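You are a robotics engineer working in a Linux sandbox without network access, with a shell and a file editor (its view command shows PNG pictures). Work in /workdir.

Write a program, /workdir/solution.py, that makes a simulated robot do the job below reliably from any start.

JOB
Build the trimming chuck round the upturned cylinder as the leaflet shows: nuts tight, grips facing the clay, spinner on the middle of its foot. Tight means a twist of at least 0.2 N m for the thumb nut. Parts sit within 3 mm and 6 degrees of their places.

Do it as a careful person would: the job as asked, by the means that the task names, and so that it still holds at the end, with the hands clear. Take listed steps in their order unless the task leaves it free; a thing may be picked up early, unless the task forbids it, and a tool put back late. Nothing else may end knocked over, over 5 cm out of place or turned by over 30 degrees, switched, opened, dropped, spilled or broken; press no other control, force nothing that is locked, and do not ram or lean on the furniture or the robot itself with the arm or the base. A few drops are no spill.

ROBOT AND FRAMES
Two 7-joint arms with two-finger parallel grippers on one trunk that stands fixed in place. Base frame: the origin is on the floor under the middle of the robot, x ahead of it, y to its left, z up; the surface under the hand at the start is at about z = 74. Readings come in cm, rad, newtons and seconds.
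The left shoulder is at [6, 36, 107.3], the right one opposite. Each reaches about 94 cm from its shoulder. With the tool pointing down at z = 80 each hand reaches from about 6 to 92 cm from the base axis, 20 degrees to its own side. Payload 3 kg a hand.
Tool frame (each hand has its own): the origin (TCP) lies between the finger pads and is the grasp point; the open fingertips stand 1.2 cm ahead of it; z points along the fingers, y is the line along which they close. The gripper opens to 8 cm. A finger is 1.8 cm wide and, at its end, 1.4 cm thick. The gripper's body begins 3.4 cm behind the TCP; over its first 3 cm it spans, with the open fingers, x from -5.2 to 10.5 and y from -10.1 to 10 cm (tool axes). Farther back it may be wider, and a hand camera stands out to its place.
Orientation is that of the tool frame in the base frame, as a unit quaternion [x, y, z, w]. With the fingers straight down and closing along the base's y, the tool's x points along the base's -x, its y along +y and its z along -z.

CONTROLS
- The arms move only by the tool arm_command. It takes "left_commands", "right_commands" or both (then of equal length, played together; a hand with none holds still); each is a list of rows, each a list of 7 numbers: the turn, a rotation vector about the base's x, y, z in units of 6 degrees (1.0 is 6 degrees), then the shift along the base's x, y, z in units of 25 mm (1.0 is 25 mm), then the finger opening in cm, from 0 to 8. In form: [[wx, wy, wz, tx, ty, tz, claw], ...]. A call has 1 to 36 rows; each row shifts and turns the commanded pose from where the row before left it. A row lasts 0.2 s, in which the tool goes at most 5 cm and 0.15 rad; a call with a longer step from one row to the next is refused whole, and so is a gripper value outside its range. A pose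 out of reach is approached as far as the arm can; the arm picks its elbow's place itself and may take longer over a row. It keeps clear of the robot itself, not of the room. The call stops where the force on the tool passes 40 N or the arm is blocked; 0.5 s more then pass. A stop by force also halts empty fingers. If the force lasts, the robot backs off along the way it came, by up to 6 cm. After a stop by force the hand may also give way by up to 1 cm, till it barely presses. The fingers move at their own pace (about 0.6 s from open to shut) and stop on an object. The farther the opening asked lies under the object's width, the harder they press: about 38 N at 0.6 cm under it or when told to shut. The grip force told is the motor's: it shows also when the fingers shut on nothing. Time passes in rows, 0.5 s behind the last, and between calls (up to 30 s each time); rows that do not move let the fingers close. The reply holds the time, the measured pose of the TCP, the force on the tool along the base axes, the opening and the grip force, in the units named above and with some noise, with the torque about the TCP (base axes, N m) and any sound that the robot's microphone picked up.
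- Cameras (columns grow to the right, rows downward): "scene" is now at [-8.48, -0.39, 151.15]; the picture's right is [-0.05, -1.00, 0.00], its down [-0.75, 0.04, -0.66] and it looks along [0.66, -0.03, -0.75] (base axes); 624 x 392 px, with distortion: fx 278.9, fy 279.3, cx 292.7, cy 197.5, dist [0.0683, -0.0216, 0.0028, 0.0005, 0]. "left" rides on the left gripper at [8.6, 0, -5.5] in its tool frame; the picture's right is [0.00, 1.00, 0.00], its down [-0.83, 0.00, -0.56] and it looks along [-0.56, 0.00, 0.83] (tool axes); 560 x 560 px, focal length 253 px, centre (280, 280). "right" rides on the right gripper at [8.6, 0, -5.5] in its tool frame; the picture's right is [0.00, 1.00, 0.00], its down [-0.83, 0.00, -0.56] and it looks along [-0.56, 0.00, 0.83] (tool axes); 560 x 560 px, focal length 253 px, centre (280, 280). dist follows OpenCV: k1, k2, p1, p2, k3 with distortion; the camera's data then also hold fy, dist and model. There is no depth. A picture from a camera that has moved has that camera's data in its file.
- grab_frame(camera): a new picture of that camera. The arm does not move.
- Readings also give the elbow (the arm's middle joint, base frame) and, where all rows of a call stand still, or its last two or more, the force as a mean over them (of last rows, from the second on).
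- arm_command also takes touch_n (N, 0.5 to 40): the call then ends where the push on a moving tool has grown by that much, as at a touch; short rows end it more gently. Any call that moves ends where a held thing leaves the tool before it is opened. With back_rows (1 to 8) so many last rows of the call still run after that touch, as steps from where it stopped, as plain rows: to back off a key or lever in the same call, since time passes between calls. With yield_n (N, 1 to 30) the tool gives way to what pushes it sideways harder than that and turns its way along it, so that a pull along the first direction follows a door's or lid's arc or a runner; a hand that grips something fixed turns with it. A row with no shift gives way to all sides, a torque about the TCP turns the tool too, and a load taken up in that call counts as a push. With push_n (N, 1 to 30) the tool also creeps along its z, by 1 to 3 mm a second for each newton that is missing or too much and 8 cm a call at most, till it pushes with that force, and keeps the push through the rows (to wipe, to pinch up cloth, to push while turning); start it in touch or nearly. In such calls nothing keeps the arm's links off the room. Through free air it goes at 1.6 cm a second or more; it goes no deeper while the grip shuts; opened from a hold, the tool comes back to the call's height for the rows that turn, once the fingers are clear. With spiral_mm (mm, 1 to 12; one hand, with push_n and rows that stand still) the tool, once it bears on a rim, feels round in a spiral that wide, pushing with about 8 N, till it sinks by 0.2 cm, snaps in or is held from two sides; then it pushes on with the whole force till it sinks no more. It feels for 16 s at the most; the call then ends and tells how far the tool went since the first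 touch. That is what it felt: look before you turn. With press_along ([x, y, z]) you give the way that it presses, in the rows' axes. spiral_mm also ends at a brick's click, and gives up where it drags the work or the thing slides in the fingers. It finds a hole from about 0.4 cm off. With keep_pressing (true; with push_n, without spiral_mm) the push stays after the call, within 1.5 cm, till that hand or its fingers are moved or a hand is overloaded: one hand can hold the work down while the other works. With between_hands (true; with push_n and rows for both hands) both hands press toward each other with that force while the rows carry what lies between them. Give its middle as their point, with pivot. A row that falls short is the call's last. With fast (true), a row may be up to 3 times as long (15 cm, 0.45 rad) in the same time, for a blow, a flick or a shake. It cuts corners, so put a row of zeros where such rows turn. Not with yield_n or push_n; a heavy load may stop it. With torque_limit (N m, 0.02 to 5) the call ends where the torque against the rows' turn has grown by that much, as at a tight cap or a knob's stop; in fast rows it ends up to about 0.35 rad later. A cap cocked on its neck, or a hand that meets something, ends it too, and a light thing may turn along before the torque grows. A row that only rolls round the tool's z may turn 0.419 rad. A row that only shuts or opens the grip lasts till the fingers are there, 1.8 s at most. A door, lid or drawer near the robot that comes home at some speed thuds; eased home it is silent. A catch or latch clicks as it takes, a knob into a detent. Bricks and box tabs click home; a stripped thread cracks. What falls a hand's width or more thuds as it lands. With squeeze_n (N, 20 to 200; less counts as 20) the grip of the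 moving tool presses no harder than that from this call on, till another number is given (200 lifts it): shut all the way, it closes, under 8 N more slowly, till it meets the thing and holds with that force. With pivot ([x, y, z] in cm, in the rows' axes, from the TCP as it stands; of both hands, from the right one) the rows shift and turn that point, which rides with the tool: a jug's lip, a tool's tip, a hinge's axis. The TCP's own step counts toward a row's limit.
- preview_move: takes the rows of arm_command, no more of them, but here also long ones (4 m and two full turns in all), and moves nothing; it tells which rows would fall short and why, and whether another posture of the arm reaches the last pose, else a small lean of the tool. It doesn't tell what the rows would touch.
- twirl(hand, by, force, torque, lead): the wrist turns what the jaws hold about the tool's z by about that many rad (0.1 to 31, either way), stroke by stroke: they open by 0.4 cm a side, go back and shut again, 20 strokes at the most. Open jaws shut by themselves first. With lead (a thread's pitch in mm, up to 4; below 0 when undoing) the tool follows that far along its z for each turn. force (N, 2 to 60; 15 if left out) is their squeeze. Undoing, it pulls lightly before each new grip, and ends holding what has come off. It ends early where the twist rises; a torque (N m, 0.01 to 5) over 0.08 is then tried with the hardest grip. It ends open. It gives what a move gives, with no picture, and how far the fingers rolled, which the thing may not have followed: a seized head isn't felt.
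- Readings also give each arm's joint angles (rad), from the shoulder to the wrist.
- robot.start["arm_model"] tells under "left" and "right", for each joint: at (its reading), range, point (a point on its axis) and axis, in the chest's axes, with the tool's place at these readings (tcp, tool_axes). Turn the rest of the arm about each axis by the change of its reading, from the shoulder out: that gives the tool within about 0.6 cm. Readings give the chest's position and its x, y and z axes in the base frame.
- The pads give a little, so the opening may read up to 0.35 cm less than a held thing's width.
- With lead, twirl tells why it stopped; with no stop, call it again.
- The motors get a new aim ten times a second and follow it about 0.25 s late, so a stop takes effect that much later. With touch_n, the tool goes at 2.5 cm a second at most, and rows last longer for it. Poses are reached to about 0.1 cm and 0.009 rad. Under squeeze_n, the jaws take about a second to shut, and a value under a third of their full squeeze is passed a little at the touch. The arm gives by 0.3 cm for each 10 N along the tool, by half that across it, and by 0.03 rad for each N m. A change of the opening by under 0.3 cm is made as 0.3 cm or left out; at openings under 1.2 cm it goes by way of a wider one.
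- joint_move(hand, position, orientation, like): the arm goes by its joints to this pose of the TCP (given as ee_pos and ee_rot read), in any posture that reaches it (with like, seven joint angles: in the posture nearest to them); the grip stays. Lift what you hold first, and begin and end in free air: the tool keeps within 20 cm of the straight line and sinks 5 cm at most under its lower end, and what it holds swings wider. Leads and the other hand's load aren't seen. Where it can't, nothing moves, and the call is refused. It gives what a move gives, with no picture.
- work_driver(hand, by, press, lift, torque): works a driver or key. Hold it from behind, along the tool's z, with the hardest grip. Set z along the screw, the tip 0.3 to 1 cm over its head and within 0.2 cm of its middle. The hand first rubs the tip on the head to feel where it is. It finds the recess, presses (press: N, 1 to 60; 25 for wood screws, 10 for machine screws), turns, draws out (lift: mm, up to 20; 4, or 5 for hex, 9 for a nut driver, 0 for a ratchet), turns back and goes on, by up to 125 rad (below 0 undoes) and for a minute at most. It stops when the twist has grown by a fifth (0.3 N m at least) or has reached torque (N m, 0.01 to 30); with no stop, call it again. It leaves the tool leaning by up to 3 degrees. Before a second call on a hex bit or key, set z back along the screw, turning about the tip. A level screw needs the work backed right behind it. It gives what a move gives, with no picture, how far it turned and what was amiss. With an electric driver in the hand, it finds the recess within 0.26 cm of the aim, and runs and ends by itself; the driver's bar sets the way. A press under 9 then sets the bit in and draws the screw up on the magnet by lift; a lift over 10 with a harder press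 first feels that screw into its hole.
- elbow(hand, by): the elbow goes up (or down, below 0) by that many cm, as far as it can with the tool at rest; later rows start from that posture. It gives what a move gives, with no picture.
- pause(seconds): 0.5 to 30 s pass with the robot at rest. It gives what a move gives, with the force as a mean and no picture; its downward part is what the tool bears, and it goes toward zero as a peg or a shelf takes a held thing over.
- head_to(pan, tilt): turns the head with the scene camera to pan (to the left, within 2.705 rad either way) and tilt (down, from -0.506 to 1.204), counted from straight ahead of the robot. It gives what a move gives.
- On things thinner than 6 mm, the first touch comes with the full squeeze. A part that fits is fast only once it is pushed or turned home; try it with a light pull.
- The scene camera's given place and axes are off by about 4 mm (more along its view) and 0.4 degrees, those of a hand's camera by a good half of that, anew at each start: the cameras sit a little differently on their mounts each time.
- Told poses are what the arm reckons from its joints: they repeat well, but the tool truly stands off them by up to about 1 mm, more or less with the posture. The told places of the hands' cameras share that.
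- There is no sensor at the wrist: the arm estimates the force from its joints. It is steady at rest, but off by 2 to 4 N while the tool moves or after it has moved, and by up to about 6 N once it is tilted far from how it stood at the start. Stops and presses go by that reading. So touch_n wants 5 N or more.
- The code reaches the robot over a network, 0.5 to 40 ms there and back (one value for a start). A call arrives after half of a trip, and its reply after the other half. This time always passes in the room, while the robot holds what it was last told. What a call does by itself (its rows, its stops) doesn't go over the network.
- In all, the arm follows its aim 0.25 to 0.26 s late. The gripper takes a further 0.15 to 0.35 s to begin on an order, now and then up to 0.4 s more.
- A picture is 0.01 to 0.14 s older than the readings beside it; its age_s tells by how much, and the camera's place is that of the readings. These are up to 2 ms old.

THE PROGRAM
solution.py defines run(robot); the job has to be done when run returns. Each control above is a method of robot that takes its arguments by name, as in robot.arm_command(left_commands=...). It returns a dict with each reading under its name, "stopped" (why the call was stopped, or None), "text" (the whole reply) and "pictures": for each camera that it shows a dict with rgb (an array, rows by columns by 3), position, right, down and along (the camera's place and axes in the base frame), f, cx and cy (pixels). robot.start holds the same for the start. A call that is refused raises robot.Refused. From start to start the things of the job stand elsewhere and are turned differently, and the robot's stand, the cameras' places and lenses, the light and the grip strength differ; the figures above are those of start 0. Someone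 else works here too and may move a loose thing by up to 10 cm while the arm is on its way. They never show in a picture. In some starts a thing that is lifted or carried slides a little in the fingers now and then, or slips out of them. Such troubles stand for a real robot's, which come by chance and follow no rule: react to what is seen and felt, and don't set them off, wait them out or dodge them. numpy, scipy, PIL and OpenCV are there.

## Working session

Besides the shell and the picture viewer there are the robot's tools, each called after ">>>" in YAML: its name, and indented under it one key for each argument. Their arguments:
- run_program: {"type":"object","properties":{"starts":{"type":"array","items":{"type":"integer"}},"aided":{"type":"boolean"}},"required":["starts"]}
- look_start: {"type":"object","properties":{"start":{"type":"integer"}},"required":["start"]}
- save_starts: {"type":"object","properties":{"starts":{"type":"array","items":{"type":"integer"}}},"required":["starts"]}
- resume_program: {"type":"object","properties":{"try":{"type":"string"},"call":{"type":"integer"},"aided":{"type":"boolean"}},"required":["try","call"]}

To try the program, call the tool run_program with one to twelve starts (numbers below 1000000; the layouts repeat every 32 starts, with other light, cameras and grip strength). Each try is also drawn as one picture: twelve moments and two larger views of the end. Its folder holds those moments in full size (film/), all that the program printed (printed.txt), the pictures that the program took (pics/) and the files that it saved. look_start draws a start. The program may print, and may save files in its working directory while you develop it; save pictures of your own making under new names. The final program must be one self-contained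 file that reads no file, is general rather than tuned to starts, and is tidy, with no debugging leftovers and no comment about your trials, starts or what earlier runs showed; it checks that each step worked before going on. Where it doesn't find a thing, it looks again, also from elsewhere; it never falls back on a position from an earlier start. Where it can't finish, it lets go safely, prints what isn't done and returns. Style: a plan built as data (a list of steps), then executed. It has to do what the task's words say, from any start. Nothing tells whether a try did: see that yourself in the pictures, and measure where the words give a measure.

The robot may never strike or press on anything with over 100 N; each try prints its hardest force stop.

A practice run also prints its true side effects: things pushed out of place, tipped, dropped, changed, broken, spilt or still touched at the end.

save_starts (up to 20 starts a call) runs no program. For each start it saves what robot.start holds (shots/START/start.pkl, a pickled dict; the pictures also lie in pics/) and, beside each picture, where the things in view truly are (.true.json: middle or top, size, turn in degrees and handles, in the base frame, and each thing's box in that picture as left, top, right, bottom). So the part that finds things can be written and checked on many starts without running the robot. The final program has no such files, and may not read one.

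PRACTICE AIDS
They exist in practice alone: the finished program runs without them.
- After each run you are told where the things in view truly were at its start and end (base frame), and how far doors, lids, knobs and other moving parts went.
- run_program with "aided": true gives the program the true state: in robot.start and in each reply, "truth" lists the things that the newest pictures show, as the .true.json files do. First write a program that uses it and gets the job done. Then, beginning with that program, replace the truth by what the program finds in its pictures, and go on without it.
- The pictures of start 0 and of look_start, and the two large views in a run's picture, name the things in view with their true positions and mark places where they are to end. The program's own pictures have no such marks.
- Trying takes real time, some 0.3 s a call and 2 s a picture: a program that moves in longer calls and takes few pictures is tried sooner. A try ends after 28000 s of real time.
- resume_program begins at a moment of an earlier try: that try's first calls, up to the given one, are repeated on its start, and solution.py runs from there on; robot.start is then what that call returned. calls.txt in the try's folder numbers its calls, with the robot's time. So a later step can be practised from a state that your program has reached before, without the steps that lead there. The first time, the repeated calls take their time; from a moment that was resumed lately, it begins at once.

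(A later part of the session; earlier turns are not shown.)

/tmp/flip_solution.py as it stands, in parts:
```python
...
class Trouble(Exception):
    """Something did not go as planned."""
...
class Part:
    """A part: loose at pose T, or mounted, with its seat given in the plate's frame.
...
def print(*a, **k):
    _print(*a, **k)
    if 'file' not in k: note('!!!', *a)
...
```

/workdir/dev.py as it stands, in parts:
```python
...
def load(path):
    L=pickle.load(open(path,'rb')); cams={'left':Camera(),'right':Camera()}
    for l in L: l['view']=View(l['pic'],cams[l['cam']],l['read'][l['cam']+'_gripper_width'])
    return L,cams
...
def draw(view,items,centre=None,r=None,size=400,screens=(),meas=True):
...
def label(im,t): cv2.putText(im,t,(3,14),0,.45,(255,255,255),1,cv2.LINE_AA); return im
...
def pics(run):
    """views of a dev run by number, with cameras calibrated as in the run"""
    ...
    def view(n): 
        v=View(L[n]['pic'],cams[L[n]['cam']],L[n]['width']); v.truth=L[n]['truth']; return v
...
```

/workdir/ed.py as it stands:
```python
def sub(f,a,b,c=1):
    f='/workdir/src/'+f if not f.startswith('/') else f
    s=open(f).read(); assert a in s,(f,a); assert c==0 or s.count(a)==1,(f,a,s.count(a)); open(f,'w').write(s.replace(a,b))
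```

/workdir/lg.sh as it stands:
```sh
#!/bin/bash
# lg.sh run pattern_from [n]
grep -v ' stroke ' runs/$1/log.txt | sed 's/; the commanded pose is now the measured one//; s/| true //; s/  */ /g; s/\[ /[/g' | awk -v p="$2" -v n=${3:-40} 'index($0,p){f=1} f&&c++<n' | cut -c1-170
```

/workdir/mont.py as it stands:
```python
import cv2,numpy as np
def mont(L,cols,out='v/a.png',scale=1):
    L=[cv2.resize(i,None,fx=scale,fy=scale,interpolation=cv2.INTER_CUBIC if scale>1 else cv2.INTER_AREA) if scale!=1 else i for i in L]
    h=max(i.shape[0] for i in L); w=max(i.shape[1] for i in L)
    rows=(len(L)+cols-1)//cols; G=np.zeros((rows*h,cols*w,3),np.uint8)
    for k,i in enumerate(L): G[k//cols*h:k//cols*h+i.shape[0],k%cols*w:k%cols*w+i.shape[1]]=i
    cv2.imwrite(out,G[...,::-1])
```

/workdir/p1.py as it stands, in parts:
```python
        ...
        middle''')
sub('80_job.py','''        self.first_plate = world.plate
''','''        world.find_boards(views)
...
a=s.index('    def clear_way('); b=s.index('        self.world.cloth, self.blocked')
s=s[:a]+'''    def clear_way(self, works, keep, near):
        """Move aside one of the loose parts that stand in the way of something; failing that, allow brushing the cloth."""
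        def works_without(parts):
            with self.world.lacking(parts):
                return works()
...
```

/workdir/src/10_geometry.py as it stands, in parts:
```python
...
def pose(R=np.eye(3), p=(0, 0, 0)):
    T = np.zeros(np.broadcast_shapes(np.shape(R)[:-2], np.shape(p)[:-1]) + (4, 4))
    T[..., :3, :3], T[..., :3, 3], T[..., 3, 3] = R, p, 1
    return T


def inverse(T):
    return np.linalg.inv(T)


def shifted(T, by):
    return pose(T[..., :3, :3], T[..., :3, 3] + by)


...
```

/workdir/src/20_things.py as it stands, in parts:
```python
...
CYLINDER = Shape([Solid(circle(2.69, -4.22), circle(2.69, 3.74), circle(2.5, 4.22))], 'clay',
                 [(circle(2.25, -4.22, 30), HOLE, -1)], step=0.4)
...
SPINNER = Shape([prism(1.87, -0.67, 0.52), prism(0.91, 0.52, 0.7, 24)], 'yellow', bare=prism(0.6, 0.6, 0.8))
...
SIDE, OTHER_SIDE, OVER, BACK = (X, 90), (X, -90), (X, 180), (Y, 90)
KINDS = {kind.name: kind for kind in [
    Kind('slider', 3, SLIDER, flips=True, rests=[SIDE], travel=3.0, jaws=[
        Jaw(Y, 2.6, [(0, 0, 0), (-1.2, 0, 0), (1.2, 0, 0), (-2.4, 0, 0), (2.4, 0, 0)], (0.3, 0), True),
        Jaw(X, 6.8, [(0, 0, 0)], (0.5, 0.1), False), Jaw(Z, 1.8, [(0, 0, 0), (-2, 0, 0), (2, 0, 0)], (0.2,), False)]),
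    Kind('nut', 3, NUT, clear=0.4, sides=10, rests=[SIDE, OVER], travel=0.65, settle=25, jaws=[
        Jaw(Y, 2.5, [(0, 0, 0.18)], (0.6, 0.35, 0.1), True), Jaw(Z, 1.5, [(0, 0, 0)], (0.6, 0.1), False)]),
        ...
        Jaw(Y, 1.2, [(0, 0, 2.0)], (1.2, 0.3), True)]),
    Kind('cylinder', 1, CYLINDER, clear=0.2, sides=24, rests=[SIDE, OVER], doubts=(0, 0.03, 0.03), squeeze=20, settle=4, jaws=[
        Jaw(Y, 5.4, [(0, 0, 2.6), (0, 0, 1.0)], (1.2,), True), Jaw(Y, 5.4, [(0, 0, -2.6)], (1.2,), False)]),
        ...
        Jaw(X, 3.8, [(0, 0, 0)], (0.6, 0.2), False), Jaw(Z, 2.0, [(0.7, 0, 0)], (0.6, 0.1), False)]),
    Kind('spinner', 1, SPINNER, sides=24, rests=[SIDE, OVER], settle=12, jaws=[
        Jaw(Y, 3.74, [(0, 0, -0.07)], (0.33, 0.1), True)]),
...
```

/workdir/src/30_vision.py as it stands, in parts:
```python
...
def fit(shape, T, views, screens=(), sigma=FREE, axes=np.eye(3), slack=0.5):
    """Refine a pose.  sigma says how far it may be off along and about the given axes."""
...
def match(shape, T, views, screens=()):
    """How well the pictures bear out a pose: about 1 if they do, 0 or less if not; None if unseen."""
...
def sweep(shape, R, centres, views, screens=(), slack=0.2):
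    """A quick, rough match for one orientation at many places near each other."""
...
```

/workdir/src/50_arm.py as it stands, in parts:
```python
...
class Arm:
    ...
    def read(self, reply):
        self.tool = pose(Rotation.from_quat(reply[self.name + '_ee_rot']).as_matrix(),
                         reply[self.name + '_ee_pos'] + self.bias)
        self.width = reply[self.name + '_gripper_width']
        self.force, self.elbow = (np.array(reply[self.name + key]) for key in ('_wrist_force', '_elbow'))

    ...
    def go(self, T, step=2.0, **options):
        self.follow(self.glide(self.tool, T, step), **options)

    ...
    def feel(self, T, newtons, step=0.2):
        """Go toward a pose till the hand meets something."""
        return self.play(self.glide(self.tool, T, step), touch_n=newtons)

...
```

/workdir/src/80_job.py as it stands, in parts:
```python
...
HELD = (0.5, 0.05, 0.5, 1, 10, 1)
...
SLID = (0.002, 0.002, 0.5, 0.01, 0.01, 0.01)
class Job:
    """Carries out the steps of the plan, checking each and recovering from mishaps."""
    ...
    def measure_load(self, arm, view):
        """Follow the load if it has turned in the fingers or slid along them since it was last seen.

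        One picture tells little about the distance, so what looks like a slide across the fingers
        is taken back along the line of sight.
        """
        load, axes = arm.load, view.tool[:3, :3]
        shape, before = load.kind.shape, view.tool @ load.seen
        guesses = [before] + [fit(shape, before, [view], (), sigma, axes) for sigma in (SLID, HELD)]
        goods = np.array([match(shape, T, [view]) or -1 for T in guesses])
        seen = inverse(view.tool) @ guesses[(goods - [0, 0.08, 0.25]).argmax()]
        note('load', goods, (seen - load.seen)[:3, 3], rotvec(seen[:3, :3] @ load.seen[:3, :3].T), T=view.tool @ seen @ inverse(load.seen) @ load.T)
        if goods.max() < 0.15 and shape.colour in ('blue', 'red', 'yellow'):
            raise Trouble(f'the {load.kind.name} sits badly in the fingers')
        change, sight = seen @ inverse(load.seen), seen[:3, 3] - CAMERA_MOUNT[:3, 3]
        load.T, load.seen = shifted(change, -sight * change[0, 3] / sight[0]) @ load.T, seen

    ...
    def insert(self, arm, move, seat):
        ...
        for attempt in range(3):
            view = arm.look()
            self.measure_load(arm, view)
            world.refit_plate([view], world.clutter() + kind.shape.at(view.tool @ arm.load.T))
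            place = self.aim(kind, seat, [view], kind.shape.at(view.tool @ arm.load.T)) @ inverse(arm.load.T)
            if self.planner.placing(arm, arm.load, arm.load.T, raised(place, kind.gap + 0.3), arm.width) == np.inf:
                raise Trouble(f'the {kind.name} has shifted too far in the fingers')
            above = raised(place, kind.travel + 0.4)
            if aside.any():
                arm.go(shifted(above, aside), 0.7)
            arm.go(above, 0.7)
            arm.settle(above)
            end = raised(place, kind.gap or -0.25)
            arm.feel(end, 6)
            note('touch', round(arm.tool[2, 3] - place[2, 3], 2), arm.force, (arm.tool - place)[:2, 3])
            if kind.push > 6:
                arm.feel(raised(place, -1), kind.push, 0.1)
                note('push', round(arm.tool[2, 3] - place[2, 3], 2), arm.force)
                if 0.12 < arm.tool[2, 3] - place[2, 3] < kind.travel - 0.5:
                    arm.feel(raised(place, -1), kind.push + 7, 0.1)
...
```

>>> run_program:
  starts: [35,43,45,59]
  aided: true

```text
start 35: the program ran to its end; ended at 269 s after 174 calls; force stops 0; side effects: none; picture: runs/029_start35/film.png
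truly, at the start (base frame, cm): chuck plate middle [68.1, 19.9, 76.6], turned -86.0 degrees; chuck slider middle [37.4, 51.7, 74.9], turned -83.0 degrees; chuck rod middle [76.0, 51.0, 77.9], turned -90.0 degrees; rubber grip middle [65.3, -1.3, 75.9], turned 91.0 degrees; chuck slider middle [66.0, 44.5, 75.8], turned 0.0 degrees; chuck rod middle [76.0, 44.5, 77.9], turned -90.0 degrees; rubber grip middle [72.8, -18.6, 75.9], turned -56.0 degrees; chuck slider middle [49.6, 41.9, 74.9], turned 107.0 degrees; chuck rod middle [76.0, 38.0, 77.9], turned -90.0 degrees; rubber grip middle [47.9, -22.1, 75.0], turned 102.0 degrees; rim cushion middle [71.5, 1.6, 75.4], turned -88.0 degrees; leather-hard cylinder middle [74.8, -11.9, 79.1], turned 91.0 degrees; trimming spinner middle [66.5, -13.5, 75.6], turned -90.0 degrees; thumb nut middle [72.4, 42.5, 75.6], turned -114.0 degrees; thumb nut middle [47.1, 26.8, 74.7], turned -120.0 degrees; thumb nut middle [68.3, 61.2, 74.7], turned -144.0 degrees
truly, at the end (base frame, cm): chuck plate middle [68.1, 19.9, 76.6], turned -86.0 degrees; chuck slider middle [37.4, 51.7, 74.9], turned -83.0 degrees; chuck rod middle [76.0, 51.0, 77.9], turned -90.0 degrees; rubber grip middle [65.3, -1.3, 75.9], turned 91.0 degrees; chuck slider middle [66.0, 44.5, 75.8], turned 0.0 degrees; chuck rod middle [76.0, 44.5, 77.9], turned -90.0 degrees; rubber grip middle [72.8, -18.6, 75.9], turned -56.0 degrees; chuck slider middle [49.6, 41.9, 74.9], turned 107.0 degrees; chuck rod middle [76.0, 38.0, 77.9], turned -90.0 degrees; rubber grip middle [47.9, -22.1, 75.0], turned 102.0 degrees; rim cushion middle [68.2, 19.9, 76.7], turned -72.0 degrees; leather-hard cylinder middle [68.2, 20.0, 81.4], turned 114.0 degrees; trimming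 spinner middle [68.3, 19.9, 86.4], turned -53.0 degrees; thumb nut middle [72.4, 42.5, 75.6], turned -114.0 degrees; thumb nut middle [47.1, 26.8, 74.7], turned -120.0 degrees; trimming board middle [66.0, -8.5, 74.4], turned -90.0 degrees
mount a spinner: the spinner does not go in
t 269 calls 174 pics 43 real 366 cpu 41 elbow -36.99

start 43: the program ran to its end; ended at 257 s after 151 calls; force stops 0; side effects: none; picture: runs/029_start43/film.png
truly, at the start (base frame, cm): chuck plate middle [70.2, 20.5, 76.6], turned -89.0 degrees; chuck slider middle [67.6, 57.0, 75.5], turned 71.0 degrees; rubber grip middle [78.2, 1.5, 75.9], turned -146.0 degrees; chuck slider middle [71.0, 44.5, 75.8], turned 0.0 degrees; chuck rod middle [81.0, 44.5, 77.9], turned -90.0 degrees; rubber grip middle [60.3, -15.3, 75.9], turned 1.0 degrees; chuck slider middle [72.1, 36.2, 75.8], turned 162.0 degrees; chuck rod middle [81.0, 38.0, 77.9], turned -90.0 degrees; rubber grip middle [52.3, -1.6, 75.0], turned 103.0 degrees; rim cushion middle [81.7, -8.3, 75.4], turned -161.0 degrees; leather-hard cylinder middle [80.3, -17.4, 79.1], turned -91.0 degrees; trimming spinner middle [71.5, -13.5, 75.6], turned -90.0 degrees; thumb nut middle [51.5, 30.6, 74.7], turned 83.0 degrees; thumb nut middle [62.8, 47.3, 75.6], turned 5.0 degrees; thumb nut middle [50.6, 57.3, 74.7], turned 170.0 degrees; trimming board middle [71.0, -8.5, 74.4], turned -90.0 degrees
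truly, at the end (base frame, cm): chuck plate middle [70.2, 20.5, 76.6], turned -89.0 degrees; chuck slider middle [67.6, 57.0, 75.5], turned 71.0 degrees; chuck rod middle [81.0, 51.0, 77.9], turned -90.0 degrees; rubber grip middle [78.2, 1.5, 75.9], turned -146.0 degrees; chuck slider middle [71.0, 44.5, 75.8], turned 0.0 degrees; chuck rod middle [81.0, 44.5, 77.9], turned -90.0 degrees; rubber grip middle [60.3, -15.3, 75.9], turned 1.0 degrees; chuck slider middle [72.1, 36.2, 75.8], turned 162.0 degrees; chuck rod middle [81.0, 38.0, 77.9], turned -90.0 degrees; rubber grip middle [52.3, -1.6, 75.0], turned 103.0 degrees; rim cushion middle [70.3, 20.4, 76.7], turned -98.0 degrees; leather-hard cylinder middle [70.2, 20.5, 81.4], turned -59.0 degrees; trimming spinner middle [70.2, 20.4, 86.4], turned -78.0 degrees; thumb nut middle [51.5, 30.6, 74.7], turned 83.0 degrees; thumb nut middle [62.8, 47.3, 75.6], turned 5.0 degrees; thumb nut middle [50.6, 57.3, 74.7], turned 170.0 degrees
mount a cushion: the cushion has shifted too far in the fingers
t 257 calls 151 pics 37 real 332 cpu 40 elbow -38.71

start 45: the program ran to its end; ended at 254 s after 159 calls; force stops 1, the hardest at 40 N; side effects: none; picture: runs/029_start45/film.png
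truly, at the start (base frame, cm): chuck plate middle [66.0, 13.4, 76.6], turned -97.0 degrees; chuck slider middle [48.8, 44.8, 74.9], turned -97.0 degrees; chuck rod middle [76.0, 46.0, 77.9], turned -90.0 degrees; rubber grip middle [88.6, -12.6, 75.0], turned 105.0 degrees; chuck slider middle [66.0, 39.5, 75.8], turned 0.0 degrees; chuck rod middle [76.0, 39.5, 77.9], turned -90.0 degrees; rubber grip middle [58.1, -21.5, 75.9], turned -123.0 degrees; chuck slider middle [71.5, 54.8, 74.9], turned -117.0 degrees; chuck rod middle [76.0, 33.0, 77.9], turned -90.0 degrees; rubber grip middle [71.5, -31.5, 75.0], turned 121.0 degrees; rim cushion middle [70.2, -6.4, 75.4], turned -52.0 degrees; leather-hard cylinder middle [39.6, -10.2, 78.2], turned -75.0 degrees; trimming spinner middle [66.5, -18.5, 75.6], turned -90.0 degrees; thumb nut middle [58.9, 37.7, 75.6], turned -28.0 degrees; thumb nut middle [61.3, 55.7, 74.7], turned -136.0 degrees; thumb nut middle [52.9, 29.7, 75.6], turned -161.0 degrees
truly, at the end (base frame, cm): chuck plate middle [66.0, 13.4, 76.6], turned -97.0 degrees; chuck slider middle [48.8, 44.8, 74.9], turned -97.0 degrees; chuck rod middle [76.0, 46.0, 77.9], turned -90.0 degrees; rubber grip middle [87.8, -14.2, 75.0], turned 104.0 degrees; chuck slider middle [66.0, 39.5, 75.8], turned 0.0 degrees; chuck rod middle [76.0, 39.5, 77.9], turned -90.0 degrees; rubber grip middle [58.1, -21.5, 75.9], turned -123.0 degrees; chuck slider middle [71.5, 54.8, 74.9], turned -117.0 degrees; chuck rod middle [76.0, 33.0, 77.9], turned -90.0 degrees; rubber grip middle [71.5, -31.5, 75.0], turned 121.0 degrees; rim cushion middle [66.0, 13.5, 76.7], turned -30.0 degrees; leather-hard cylinder middle [66.0, 13.4, 81.4], turned -67.0 degrees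; trimming spinner middle [66.0, 13.4, 86.4], turned -96.0 degrees; thumb nut middle [58.9, 37.7, 75.6], turned -28.0 degrees; thumb nut middle [61.3, 55.7, 74.7], turned -136.0 degrees; thumb nut middle [52.9, 29.7, 75.6], turned -161.0 degrees
mount a cylinder: the right arm did not get there: stopped in row 4 (right hand): the force on the tool passed its limit at 40 N (the readings are from after the stop); the commanded pose is now the measured one
t 254 calls 159 pics 38 real 334 cpu 35 elbow -37.49

start 59: the program ran to its end; ended at 429 s after 233 calls; force stops 0; side effects: none; picture: runs/029_start59/film.png
truly, at the start (base frame, cm): chuck plate middle [71.0, 13.3, 76.6], turned -98.0 degrees; chuck slider middle [57.1, 39.8, 75.7], turned -36.0 degrees; chuck rod middle [81.0, 46.0, 77.9], turned -90.0 degrees; rubber grip middle [56.0, -6.9, 75.4], turned 52.0 degrees; chuck slider middle [71.0, 39.5, 75.8], turned 0.0 degrees; chuck rod middle [81.0, 39.5, 77.9], turned -90.0 degrees; rubber grip middle [73.5, -31.9, 75.0], turned 89.0 degrees; chuck slider middle [45.2, 48.6, 74.9], turned 111.0 degrees; chuck rod middle [81.0, 33.0, 77.9], turned -90.0 degrees; rubber grip middle [56.3, -17.1, 75.6], turned -4.0 degrees; rim cushion middle [77.0, -6.0, 75.4], turned -154.0 degrees; leather-hard cylinder middle [90.8, -20.3, 76.7], turned 96.0 degrees; trimming spinner middle [71.0, -18.0, 75.6], turned -95.0 degrees; thumb nut middle [70.9, 32.7, 75.6], turned -62.0 degrees; thumb nut middle [85.3, 38.2, 75.2], turned -18.0 degrees; thumb nut middle [92.2, 39.4, 74.7], turned -32.0 degrees
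truly, at the end (base frame, cm): chuck plate middle [71.0, 13.3, 76.6], turned -98.0 degrees; chuck slider middle [57.1, 39.8, 75.7], turned -36.0 degrees; chuck rod middle [81.0, 46.0, 77.9], turned -90.0 degrees; rubber grip middle [56.0, -6.9, 75.4], turned 52.0 degrees; chuck slider middle [71.0, 39.5, 75.8], turned 0.0 degrees; chuck rod middle [40.1, 4.0, 77.0], turned -90.0 degrees; rubber grip middle [73.5, -31.9, 75.0], turned 89.0 degrees; chuck slider middle [45.2, 48.6, 74.9], turned 111.0 degrees; chuck rod middle [81.0, 33.0, 77.9], turned -90.0 degrees; rubber grip middle [56.3, -17.1, 75.6], turned -4.0 degrees; rim cushion middle [71.0, 13.2, 76.7], turned -126.0 degrees; leather-hard cylinder middle [70.9, 13.2, 81.4], turned -89.0 degrees; trimming spinner middle [70.9, 13.2, 86.4], turned -56.0 degrees; thumb nut middle [70.9, 32.7, 75.6], turned -62.0 degrees; thumb nut middle [85.3, 38.2, 75.2], turned -18.0 degrees; thumb nut middle [40.1, 16.0, 74.7], turned -48.0 degrees
mount a cushion: the cushion is not where it was
t 429 calls 233 pics 51 real 547 cpu 67 elbow -37.01
```

```bash
cd /workdir; ./lg.sh 029_start35 'mount a cylinder' 50| cut -c1-150; ./lg.sh 029_start43 'mount a cushion' 12; ./lg.sh 029_start45 'mount a cylinder' 60 | cut -c1-150
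```

```text
[126s c67 p23] ===== mount a cylinder 0 
[133s c70 p24] follow cylinder 0.48 0.13 3.82 cylinder err [0.04 0.02 0.06] yaw -5/91.0 tilt 0/0
[133s c70 p24] move cylinder right True 3.1 lean 16 16 open 7.2 
[134s c72 p25] follow cylinder 0.35 0.02 5.69 cylinder err [0.03 0.04 0.04] yaw 16/91.0 tilt 0/0
[134s c72 p25] move cylinder right True 3.0 lean 16 16 open 7.2 
[136s c74 p26] follow cylinder 0.33 0.01 4.61 cylinder err [0.04 0.05 0.04] yaw -3/91.0 tilt 0/0
[136s c74 p26] move cylinder right True 3.0 lean 16 16 open 7.2 
[138s c76 p27] follow cylinder 0.37 0.03 1.2 cylinder err [0.06 0.04 0.05] yaw 10/91.0 tilt 0/0
[146s c82 p27] gripped 5.34 [-1.3 -0.8 -0.6] 
[146s c83 p28] record 0.38 0.06 [-0.06 0. 0.12] [0.07 0.1 0.1 ] cylinder err [0.06 0.06 0.05] yaw 11/91.0 tilt 0/0
[151s c86 p29] load [0.45 0.45 0.48] [0. -0. 0.] [0. -0. 0.] cylinder err [0.09 0.04 -0.03] yaw 34/114.0 tilt 0/0
[151s c86 p29] plate 1.2 0.14 0.21 
[156s c90 p29] touch 0.13 [-0.7 -0.4 0.5] [0. 0.05] 
[162s c95 p30] plate 1.36 0.02 0.03 
[162s c95 p30] home cylinder 0.55 [0.09 0.1 0.01] [0.14 -0.21 1.31] cylinder err [0.16 0.07 -0.05] yaw 36/114.0 tilt 0/0
[162s c95 p30] ===== mount a spinner 0 
[166s c97 p31] follow spinner 0.76 0.09 2.87 spinner err [0.13 0.08 -0.24] yaw -0/-90.0 tilt 2/0
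[166s c97 p31] move spinner left True 3.2 lean 2 1 open 5.54 
[169s c98 p31] elbow [29. -27.29 128.8 ] [29. -27.29 128.8 ] 
[176s c101 p32] follow spinner 0.84 0.33 1.71 spinner err [0.01 0.25 0.01] yaw 0/-90.0 tilt 0/0
[176s c101 p32] move spinner left True 1.2 lean 0 0 open 5.54 
[178s c103 p33] follow spinner 0.82 0.01 0.19 spinner err [0.02 0.24 0.01] yaw 0/-90.0 tilt 0/0
[188s c110 p33] gripped 3.55 [-0.5 0.3 0.9] 
[188s c111 p34] record 0.75 0.04 [-0.08 0.02 0.19] [-0.19 -0.74 -0. ] spinner err [0.05 0.25 0.01] yaw 0/-90.0 tilt 0/1
[192s c114 p35] load [0.66 0.66 1.13] [-0.2 -0.01 0.08] [-0.14 2.38 0.01] spinner err [0.04 0.05 0. ] yaw 19/-71.0 tilt 3/1
[192s c114 p35] plate 1.09 0.15 0.27 
[192s c114 p35] cylinder [-0. -0.01 0.01] cylinder err [0.02 0.04 -0.03] yaw 38/114.0 tilt 0/0
[197s c118 p35] touch 0.27 [-0.7 0. 1.3] [0.04 -0.02] 
[199s c120 p36] load [0.77 0.84 1.13] [0. 0. -0.] [0.06 2.12 0.01] spinner err [-0.06 0.28 0.2 ] yaw 19/-72.0 tilt 2/0
[199s c120 p36] plate 1.06 0.03 0.04 
[199s c120 p36] cylinder [-0. -0. 0.01] cylinder err [0.01 0.02 -0.05] yaw 34/114.0 tilt 0/0
[204s c124 p36] touch 0.32 [0.2 0.7 0.8] [-0.01 -0.01] 
[205s c126 p37] load [0.82 0.88 1.12] [-0.01 -0. 0.01] [0.03 1.88 0.01] spinner err [-0.06 0.3 0.22] yaw 19/-72.0 tilt 2/1
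[205s c126 p37] plate 1.15 0.02 0.08 
[205s c126 p37] cylinder [0.02 0.01 0.01] cylinder err [0.05 0.02 -0.05] yaw 35/114.0 tilt 0/0
[210s c130 p37] touch 0.36 [1.7 2. 2.9] [0.01 -0.03] 
[211s c131 p37] !!! mount a spinner: the spinner does not go in 
[212s c132 p37] set down 3 [40.01 3.97 75.69] 
[226s c140 p38] follow spinner 0.92 0.4 0.27 spinner err [-0.02 0.12 -0.03] yaw 30/-60.0 tilt 0/0
[226s c140 p38] move spinner left True 1.0 lean 0 0 open 5.54 
[227s c142 p39] follow spinner 0.88 0.01 2.02 spinner err [-0.02 0.12 -0.03] yaw 28/-60.0 tilt 0/0
[237s c149 p39] gripped 3.58 [0.5 0.7 1.1] 
[237s c150 p40] record 0.92 0.1 [-0.26 0. 0.24] [-0.38 0.34 0.01] spinner err [-0.07 0.15 -0.03] yaw 28/-60.0 tilt 1/0
[242s c153 p41] load [0.96 0.95 1.16] [0. -0. 0.] [0. 0. 0.] spinner err [-0.02 0.17 0.04] yaw 34/-53.0 tilt 0/1
[242s c153 p41] plate 1.06 0.05 0.09 
[242s c153 p41] cylinder [0.02 -0.01 0. ] cylinder err [0.03 0.06 -0.04] yaw 36/114.0 tilt 0/0
[247s c157 p41] touch 0.12 [1.4 0.7 3. ] [0.02 -0.05] 
[255s c163 p42] plate 1.15 0.03 0.07 
[255s c163 p42] cylinder [0.01 -0. -0.01] cylinder err [0.03 0.04 -0.07] yaw 36/114.0 tilt 0/0
[255s c163 p42] cylinder [0.01 -0. -0.01] cylinder err [0.03 0.04 -0.07] yaw 36/114.0 tilt 0/0
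[69s c39 p16] ===== mount a cushion 0 
[100s c42 p17] follow cushion 0.75 0.08 4.1 cushion err [-0.03 -0.1 -0.06] yaw -2/-161.0 tilt 0/0
[100s c42 p17] move cushion right True 5.6 lean 16 16 open 7.56 
[103s c44 p18] follow cushion 0.7 0.01 0.81 cushion err [-0.04 -0.1 -0.06] yaw -3/-161.0 tilt 0/0
[113s c51 p18] gripped 5.4 [-1.7 -1.1 0.4] 
[113s c52 p19] record 0.82 0.31 [-0.28 0.01 0.2 ] [0.22 -1.69 -0.03] cushion err [-0.06 -0.13 -0.06] yaw -3/-161.0 tilt 0/0
[119s c55 p20] load [0.6 0.6 0.56] [0. 0. -0.] [0. 0. 0.] cushion err [-0. -0.15 -0.09] yaw 76/-82.0 tilt 0/0
[119s c55 p20] plate 1.41 0.1 0.81 
[119s c55 p20] !!! mount a cushion: the cushion has shifted too far in the fingers 
[122s c57 p20] set down 12 [39.83 9.68 76.05] 
[135s c63 p21] follow cushion 0.7 0.06 1.7 cushion err [0.03 -0.16 -0.05] yaw 2/-68.0 tilt 0/0
[135s c63 p21] move cushion left True 1.5 lean 0 0 open 7.56 
[120s c64 p21] ===== mount a cylinder 0 
[123s c66 p22] follow cylinder 0.6 0.1 6.27 cylinder err [-0.08 -0.11 0.01] yaw 5/-75.0 tilt 0/0
[123s c66 p22] move cylinder right True 0.5 lean 0 0 open 7.2 
[125s c68 p23] follow cylinder 0.54 0.04 4.64 cylinder err [-0.05 -0.09 0.02] yaw 0/-75.0 tilt 0/0
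[125s c68 p23] move cylinder right True 0.5 lean 0 0 open 7.2 
[126s c70 p24] follow cylinder 0.61 0.03 1.31 cylinder err [-0.02 -0.08 0.01] yaw 1/-75.0 tilt 0/0
[136s c77 p24] gripped 5.39 [-0.8 -1.1 1.5] 
[136s c78 p25] record 0.56 0.27 [-0.03 0.02 0.07] [0.14 0.28 -0. ] cylinder err [-0.03 -0.06 -0.09] yaw 1/-75.0 tilt 0/0
[142s c81 p26] load [0.03 0.11 0.15] [0. 0. 0.35] [-0. -0. -0.] cylinder err [0.01 -0.07 1.67] yaw 9/-68.0 tilt 0/1
[142s c81 p26] plate 1.27 0.03 0.1 
[145s c83 p26] STOP stopped in row 4 (right hand): the force on the tool passed its limit at 40 N (the readings are from after the stop) 
[145s c83 p26] !!! mount a cylinder: the right arm did not get there: stopped in row 4 (right hand): the force on the tool passed its limit at 40 N (t
[148s c85 p26] set down 0 [39.96 3.95 81.14] 
[160s c93 p27] follow cylinder 0.58 0.29 1.3 cylinder err [0.04 -0.03 0.02] yaw 14/-62.0 tilt 0/0
[160s c93 p27] move cylinder right True 0.4 lean 0 0 open 7.2 
[162s c95 p28] follow cylinder 0.59 0.01 1.13 cylinder err [0.04 -0.03 0.01] yaw 15/-62.0 tilt 0/0
[172s c102 p28] gripped 5.36 [1. -0.5 0.1] 
[172s c103 p29] record 0.47 0.22 [-0.04 0.01 0.1 ] [0.41 0.05 -0.06] cylinder err [-0.05 -0.05 0.01] yaw 14/-62.0 tilt 0/0
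[176s c106 p30] load [0.65 0.65 0.65] [0. 0. 0.] [0. -0. 0.] cylinder err [0.01 -0.08 -0.07] yaw 9/-67.0 tilt 0/1
[176s c106 p30] plate 1.31 0.03 0.07 
[182s c110 p30] touch 0.13 [0.1 -1.1 1.5] [-0.04 0.04] 
[187s c115 p31] plate 1.33 0.03 0.05 
[187s c115 p31] home cylinder 0.7 [-0.03 -0.05 0. ] [0.07 -0.23 -0.16] cylinder err [-0.02 -0.08 -0.06] yaw 8/-67.0 tilt 0/0
[187s c115 p31] ===== mount a spinner 0 
[191s c117 p32] follow spinner 0.85 0.3 3.19 spinner err [-0.09 -0.12 0.02] yaw -2/-90.0 tilt 0/0
[191s c117 p32] move spinner right True 0.9 lean 0 0 open 5.54 
[193s c119 p33] follow spinner 0.81 0.01 1.39 spinner err [-0.1 -0.13 0.02] yaw -0/-90.0 tilt 0/0
[202s c126 p33] gripped 3.52 [0.5 -3.2 1.7] 
[202s c127 p34] record 1.09 0.21 [-0.25 0.02 0.24] [-0.09 1.36 -0. ] spinner err [-0.08 -0.14 0.02] yaw -0/-90.0 tilt 0/0
[207s c130 p35] load [1.05 1.05 1.07] [0. 0. 0.] [0. -0. 0.] spinner err [-0.14 -0.21 0.06] yaw -6/-96.0 tilt 0/0
[207s c130 p35] plate 1.26 0.07 0.08 
[207s c130 p35] cylinder [-0.01 0. 0.01] cylinder err [-0.04 -0.15 -0.06] yaw 9/-67.0 tilt 0/0
[212s c134 p35] touch 0.12 [0.4 -3.4 3.5] [0.02 -0.01] 
[220s c140 p36] plate 1.11 0.06 0.18 
[220s c140 p36] cylinder [-0.01 -0. 0. ] cylinder err [-0.02 -0.11 -0.06] yaw 9/-67.0 tilt 0/0
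[220s c140 p36] cylinder [-0.01 -0. 0. ] cylinder err [-0.02 -0.11 -0.06] yaw 9/-67.0 tilt 0/0
[220s c140 p36] centre [0.17 -0.18 -0.09] spinner err [0.02 -0.27 -0.05] yaw -6/-96.0 tilt 0/0
[232s c150 p37] plate 1.13 0.03 0.08 
[232s c150 p37] cylinder [0. -0. 0.01] cylinder err [-0.02 -0.08 -0.06] yaw 10/-67.0 tilt 0/0
[232s c150 p37] home spinner 0.89 [0.02 -0.05 -0.03] [-0.35 -0.06 0.24] spinner err [0. -0.12 -0.18] yaw -6/-96.0 tilt 0/0
[232s c150 p37] ===== far 0 
[232s c150 p37] far grip grip err [-0.09 -0.03 -0.02] yaw 104/105.0 tilt 0/0
[235s c152 p38] follow grip 1.25 0.15 1.02 grip err [-0.02 -0.16 -0.02] yaw 105/105.0 tilt 0/0
[235s c152 p38] drag right 8.0 32.0 [-0.97 0.26 0. ] [-2.25 -3.9 0. ] 
[243s c155 p38] pressed 0.05 [0.1 -0.7 1.3] 
[247s c156 p38] dragged [-2.22 -4.01 -0.21] [-0.1 -2.9 3.8] 
[250s c158 p38] elbow [37.6 -37.49 115.61] [36.9 -32.42 117.1 ] 
[254s c159 p38] !!! t 254 calls 159 pics 38 real 334 cpu 35 elbow -37.49 
```

```bash
cd /workdir; ./lg.sh 029_start59 'mount a spinner' 50| cut -c1-150; grep -h -e centre -e 'home spinner' runs/029_start43/log.txt
```

```text
[226s c136 p35] ===== mount a spinner 0 
[232s c139 p36] follow spinner 0.86 0.13 1.31 spinner err [-0.05 -0.12 -0.02] yaw 2/-95.0 tilt 0/0
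[232s c139 p36] move spinner right True 1.8 lean 8 8 open 5.54 
[234s c141 p37] follow spinner 0.81 0.01 2.4 spinner err [-0.03 -0.12 -0.02] yaw -1/-95.0 tilt 0/0
[244s c148 p37] gripped 3.53 [-1.1 -1.4 1.1] 
[244s c149 p38] record 1.06 0.62 [-0.12 -0.02 0.07] [-0.07 1.29 0.01] spinner err [-0.03 -0.06 -0.02] yaw -1/-95.0 tilt 0/0
[249s c152 p39] load [1.02 1.02 1.04] [-0. -0. 0.] [0. 0. -0.] spinner err [-0.06 -0.11 0.03] yaw 37/-56.0 tilt 0/0
[249s c152 p39] plate 1.32 0.06 0.28 
[249s c152 p39] cylinder [-0.01 -0.01 0. ] cylinder err [-0.03 -0.06 0.1 ] yaw -64/-89.0 tilt 0/0
[254s c156 p39] touch -0.07 [-1.5 -1.2 4.3] [0.05 0.01] 
[263s c162 p40] plate 1.11 0.05 0.2 
[263s c162 p40] cylinder [0.02 0.01 0. ] cylinder err [-0. 0.01 0.13] yaw -64/-89.0 tilt 0/0
[263s c162 p40] cylinder [0.02 0.01 0. ] cylinder err [-0. 0.01 0.13] yaw -64/-89.0 tilt 0/0
[263s c162 p40] centre [-0.02 -0.02 0.07] spinner err [0.03 -0.06 -0.04] yaw 36/-56.0 tilt 0/0
[273s c172 p41] plate 1.09 0.03 0.05 
[273s c172 p41] cylinder [0.02 0.02 -0.01] cylinder err [0.01 -0.02 0.13] yaw -62/-89.0 tilt 0/0
[273s c172 p41] home spinner 0.94 [-0.01 -0.07 0.01] [0.35 0.85 -0.73] spinner err [0.02 -0.07 0.05] yaw 37/-56.0 tilt 1/0
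[273s c172 p41] ===== far 0 
[273s c172 p41] far nut nut err [-0.15 -0.09 0.04] yaw 21/-32.0 tilt 0/0
[274s c173 p41] elbow [31.19 -16. 112.77] [31.21 -16.01 112.7 ] 
[283s c176 p42] follow nut 1.05 0.03 0.87 nut err [-0.12 -0.09 0.04] yaw 21/-32.0 tilt 0/0
[310s c178 p43] follow rod 0.76 0.05 0.01 rod err [-0.08 -0.07 0.01] yaw 0/-90.0 tilt 0/0
[310s c178 p43] move rod left False 5.0 lean 0 False open 3.0 
[311s c180 p44] follow rod 0.73 0.01 0.0 rod err [-0.08 -0.06 0.01] yaw 0/-90.0 tilt 0/0
[320s c187 p44] gripped 1.18 [0.6 -0.9 -1.1] 
[320s c188 p45] record 0.52 0.3 [0.14 0.02 0.05] [0.01 7.72 0.09] rod err [-0.08 -0.08 0.01] yaw 0/-90.0 tilt 0/0
[321s c189 p45] set down 0 [40.02 3.98 79.02] 
[334s c195 p45] far nut nut err [-0.12 -0.09 0.04] yaw 21/-32.0 tilt 0/0
[339s c197 p46] follow nut 1.07 0.1 0.14 nut err [-0.05 -0.16 0.04] yaw 21/-32.0 tilt 0/0
[339s c197 p46] drag left 0.0 44.0 [-0.71 -0.71 0. ] [-0.78 4.43 0. ] 
[358s c201 p46] pressed -0.09 [-1.7 1. -0.1] 
[362s c202 p46] dragged [-0.56 4.59 -0.1 ] [-0.7 -1.9 8.5] 
[364s c203 p46] far nut nut err [-0.8 4.38 0.04] yaw 21/-32.0 tilt 0/0
[376s c206 p47] follow nut 0.95 0.18 1.37 nut err [-0.02 -0.06 0.04] yaw 23/-32.0 tilt 0/0
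[376s c206 p47] drag left 8.0 24.0 [-0.57 0.82 0. ] [-3.45 2.89 0. ] 
[388s c209 p47] pressed -0.04 [-1.1 0.5 -0.2] 
[393s c210 p47] dragged [-3.25 2.62 -0.13] [2.5 -0.4 6.7] 
[394s c211 p47] far nut nut err [-3.56 2.75 0.04] yaw 23/-32.0 tilt 0/0
[396s c213 p48] follow nut 1.08 0.21 0.24 nut err [-0.09 -0.15 0.04] yaw 22/-32.0 tilt 0/0
[397s c215 p49] follow nut 1.06 0.04 0.25 nut err [-0.06 -0.12 0.04] yaw 22/-32.0 tilt 0/0
[397s c215 p49] move nut left False 6.7 lean 16 False open 4.3 
[400s c217 p50] follow nut 0.65 0.1 1.69 nut err [-0.14 -0.06 0.02] yaw -12/-32.0 tilt 0/0
[411s c224 p50] gripped 2.45 [0.2 1.7 -0.2] 
[411s c225 p51] record 1.0 0.77 [0.05 0.03 -0.03] [0.06 -0.71 0.35] nut err [-0.16 -0.03 -0.08] yaw 24/-32.0 tilt 0/0
[412s c226 p51] set down 9 [40.12 15.9 75.84] 
[429s c233 p51] !!! t 429 calls 233 pics 51 real 547 cpu 67 elbow -37.01 
[240s c140 p36] centre [ 0.08  0.26 -0.14] | true spinner err [0.1  0.05 0.01] yaw 17/-78.0 tilt 0/0
[252s c150 p37] home spinner 0.84 [ 0.02 -0.04  0.01] [-0.43  0.51 -0.14] | true spinner err [-0.03 -0.08 -0.12] yaw 16/-78.0 tilt 1/0
```

```bash
cd /workdir; rm -f v/a.png; cat > z1.py <<'E'
exec(open('dev.py').read())
ims=[]
for run,ns in (('029_start45',[32,34,35,36]),('029_start59',[36,38,39,40])):
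    V=pics(run)
    for n in ns:
        v=V(n); t=[t for t in v.truth if 'spinner' in t['name']][0]
        T=pose(p=t['centre']); 
        ims.append(label(draw(v,[(SPINNER,T)],t['centre'],2.6,390),f"{n} {t['size'] if 'size' in t else ''}"))
print(t)
cv2.imwrite('v/a.png',np.vstack([np.hstack(ims[:4]),np.hstack(ims[4:])])[...,::-1])
E
python3 z1.py
```

```text
{'name': 'trimming spinner', 'centre': [70.9, 13.3, 86.4], 'size': [3.8, 3.8, 1.4], 'yaw': -56.0, 'tilt': 0, 'foot_top_z': [85.7, 87.0]}
```

View /workdir/v/a.png

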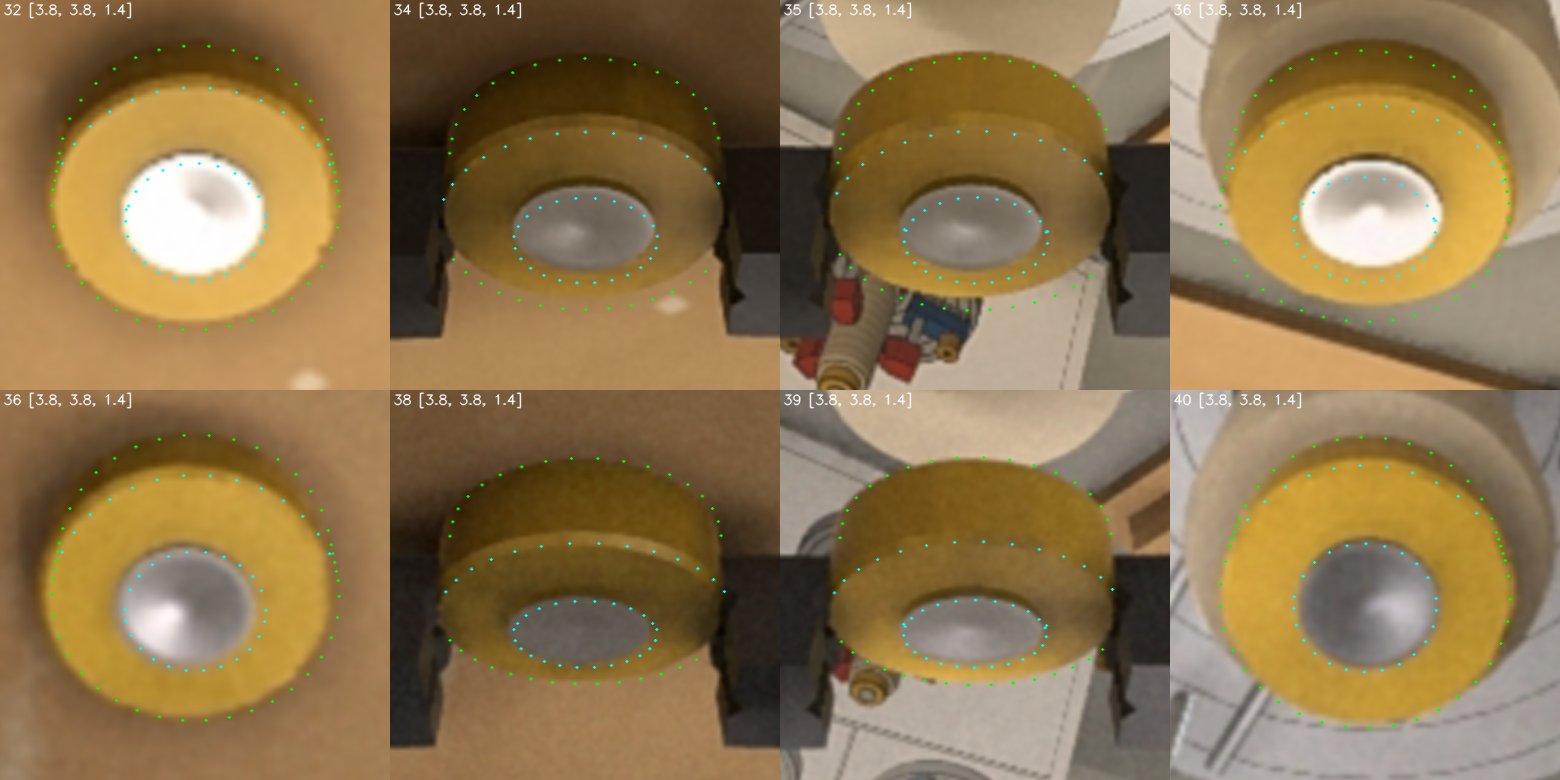

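```bash
cd /workdir; python3 - <<'E'
from ed import sub
sub('80_job.py','''        guesses = [before] + [fit(shape, before, [view], (), sigma, axes) for sigma in (SLID, HELD)]
        goods = np.array([match(shape, T, [view]) or -1 for T in guesses])
        seen = inverse(view.tool) @ guesses[(goods - [0, 0.08, 0.25]).argmax()]
''','''        slides = before[:3, 3] + np.outer(np.arange(0, shape.radius, 0.1), axes[:, 2])
        slid = pose(before[:3, :3], slides[sweep(shape, before[:3, :3], slides, [view]).argmax()])
        guesses = [before] + [fit(shape, T, [view], (), sigma, axes) for T in (before, slid) for sigma in (SLID, HELD)]
        goods = np.array([match(shape, T, [view]) or -1 for T in guesses])
        seen = inverse(view.tool) @ guesses[(goods - [0, 0.08, 0.25, 0.2, 0.33]).argmax()]
''')
sub('80_job.py','''            if aside.any():
                arm.go(shifted(above, aside), 0.7)
            arm.go(above, 0.7)
''','''            if arm.feel(shifted(above, aside), 10, 0.5):
                raise Trouble(f'the {kind.name} met something on its way down')
''')
sub('20_things.py',"squeeze=20, settle=4, jaws=[","squeeze=20, short=0.5, settle=4, jaws=[")
sub('20_things.py',"rests=[SIDE, OVER], settle=12, jaws=[","rests=[SIDE, OVER], short=0.5, settle=12, jaws=[")
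E
sed -n '/def insert/,/does not go in/p' src/80_job.py
cat > z5.py <<'E'
exec(open('dev.py').read())
exec(open('src/80_job.py').read())
V=pics('029_start45')
def note(*a,**k): print(*a)
class A: pass
for a,b in ((25,26),(29,30)):
    v=V(a); t=[t for t in v.truth if 'cylinder' in t['name']][0]
    T=fit(CYLINDER,pose(p=t['centre']),[v],(),HELD,v.tool[:3,:3])
    arm=A(); arm.load=Part(KINDS['cylinder'],inverse(v.tool)@T)
    v=V(b); Job.measure_load(None,arm,v); t=[t for t in v.truth if 'cylinder' in t['name']][0]
    print((v.tool@arm.load.T)[:3,3]-t['centre'])
E
python3 z5.py
```

```text
    def insert(self, arm, move, seat):
        """Bring the load over its seat, measure both, and lower it by touch till it is home."""
        kind, world = arm.load.kind, self.world
        seat = seat @ kind.turns[apart(world.plate @ seat @ kind.turns, move.place @ move.held)[1].argmin()]
        aside = 0.4 * (kind.shape is GRIP) * (world.plate @ seat)[:3, 0]
        self.travel(arm, shifted(move.place, (kind.travel + 3) * Z + aside))
        for attempt in range(3):
            view = arm.look()
            self.measure_load(arm, view)
            world.refit_plate([view], world.clutter() + kind.shape.at(view.tool @ arm.load.T))
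            place = self.aim(kind, seat, [view], kind.shape.at(view.tool @ arm.load.T)) @ inverse(arm.load.T)
            if self.planner.placing(arm, arm.load, arm.load.T, raised(place, kind.gap + 0.3), arm.width) == np.inf:
                raise Trouble(f'the {kind.name} has shifted too far in the fingers')
            above = raised(place, kind.travel + 0.4)
            if arm.feel(shifted(above, aside), 10, 0.5):
                raise Trouble(f'the {kind.name} met something on its way down')
            arm.settle(above)
            end = raised(place, kind.gap or -0.25)
            arm.feel(end, 6)
            note('touch', round(arm.tool[2, 3] - place[2, 3], 2), arm.force, (arm.tool - place)[:2, 3])
            if kind.push > 6:
                arm.feel(raised(place, -1), kind.push, 0.1)
                note('push', round(arm.tool[2, 3] - place[2, 3], 2), arm.force)
                if 0.12 < arm.tool[2, 3] - place[2, 3] < kind.travel - 0.5:
                    arm.feel(raised(place, -1), kind.push + 7, 0.1)
                    note('push again', round(arm.tool[2, 3] - place[2, 3], 2), arm.force)
            if attempt and arm.tool[2, 3] - place[2, 3] > kind.gap + kind.short < kind.travel:
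                arm.play([arm.tool], push_n=max(kind.push, 8), spiral_mm=1 + attempt, press_along=[0, 0, -1])
                arm.feel(shifted(arm.tool, (end - arm.tool)[2, 3] * Z), 6)
                note('spiral', round(arm.tool[2, 3] - place[2, 3], 2), arm.force, (arm.tool - place)[:2, 3])
            if -0.6 < arm.tool[2, 3] - place[2, 3] < kind.gap + kind.short:
                arm.play([raised(arm.tool, 0.025 * max(abs(arm.force[2]) - 3, 0))])
                return
            arm.go(raised(place, kind.travel + 3), 1)
        raise Trouble(f'the {kind.name} does not go in')
load [0.01 0.02 0.05 0.56 0.68] [0.   0.   2.07] [-0.  0. -0.]
[ 0.04 -0.07 -0.11]
load [0.62 0.62 0.64 0.62 0.64] [ 0. -0.  0.] [0. 0. 0.]
[ 0.04 -0.06 -0.16]
```

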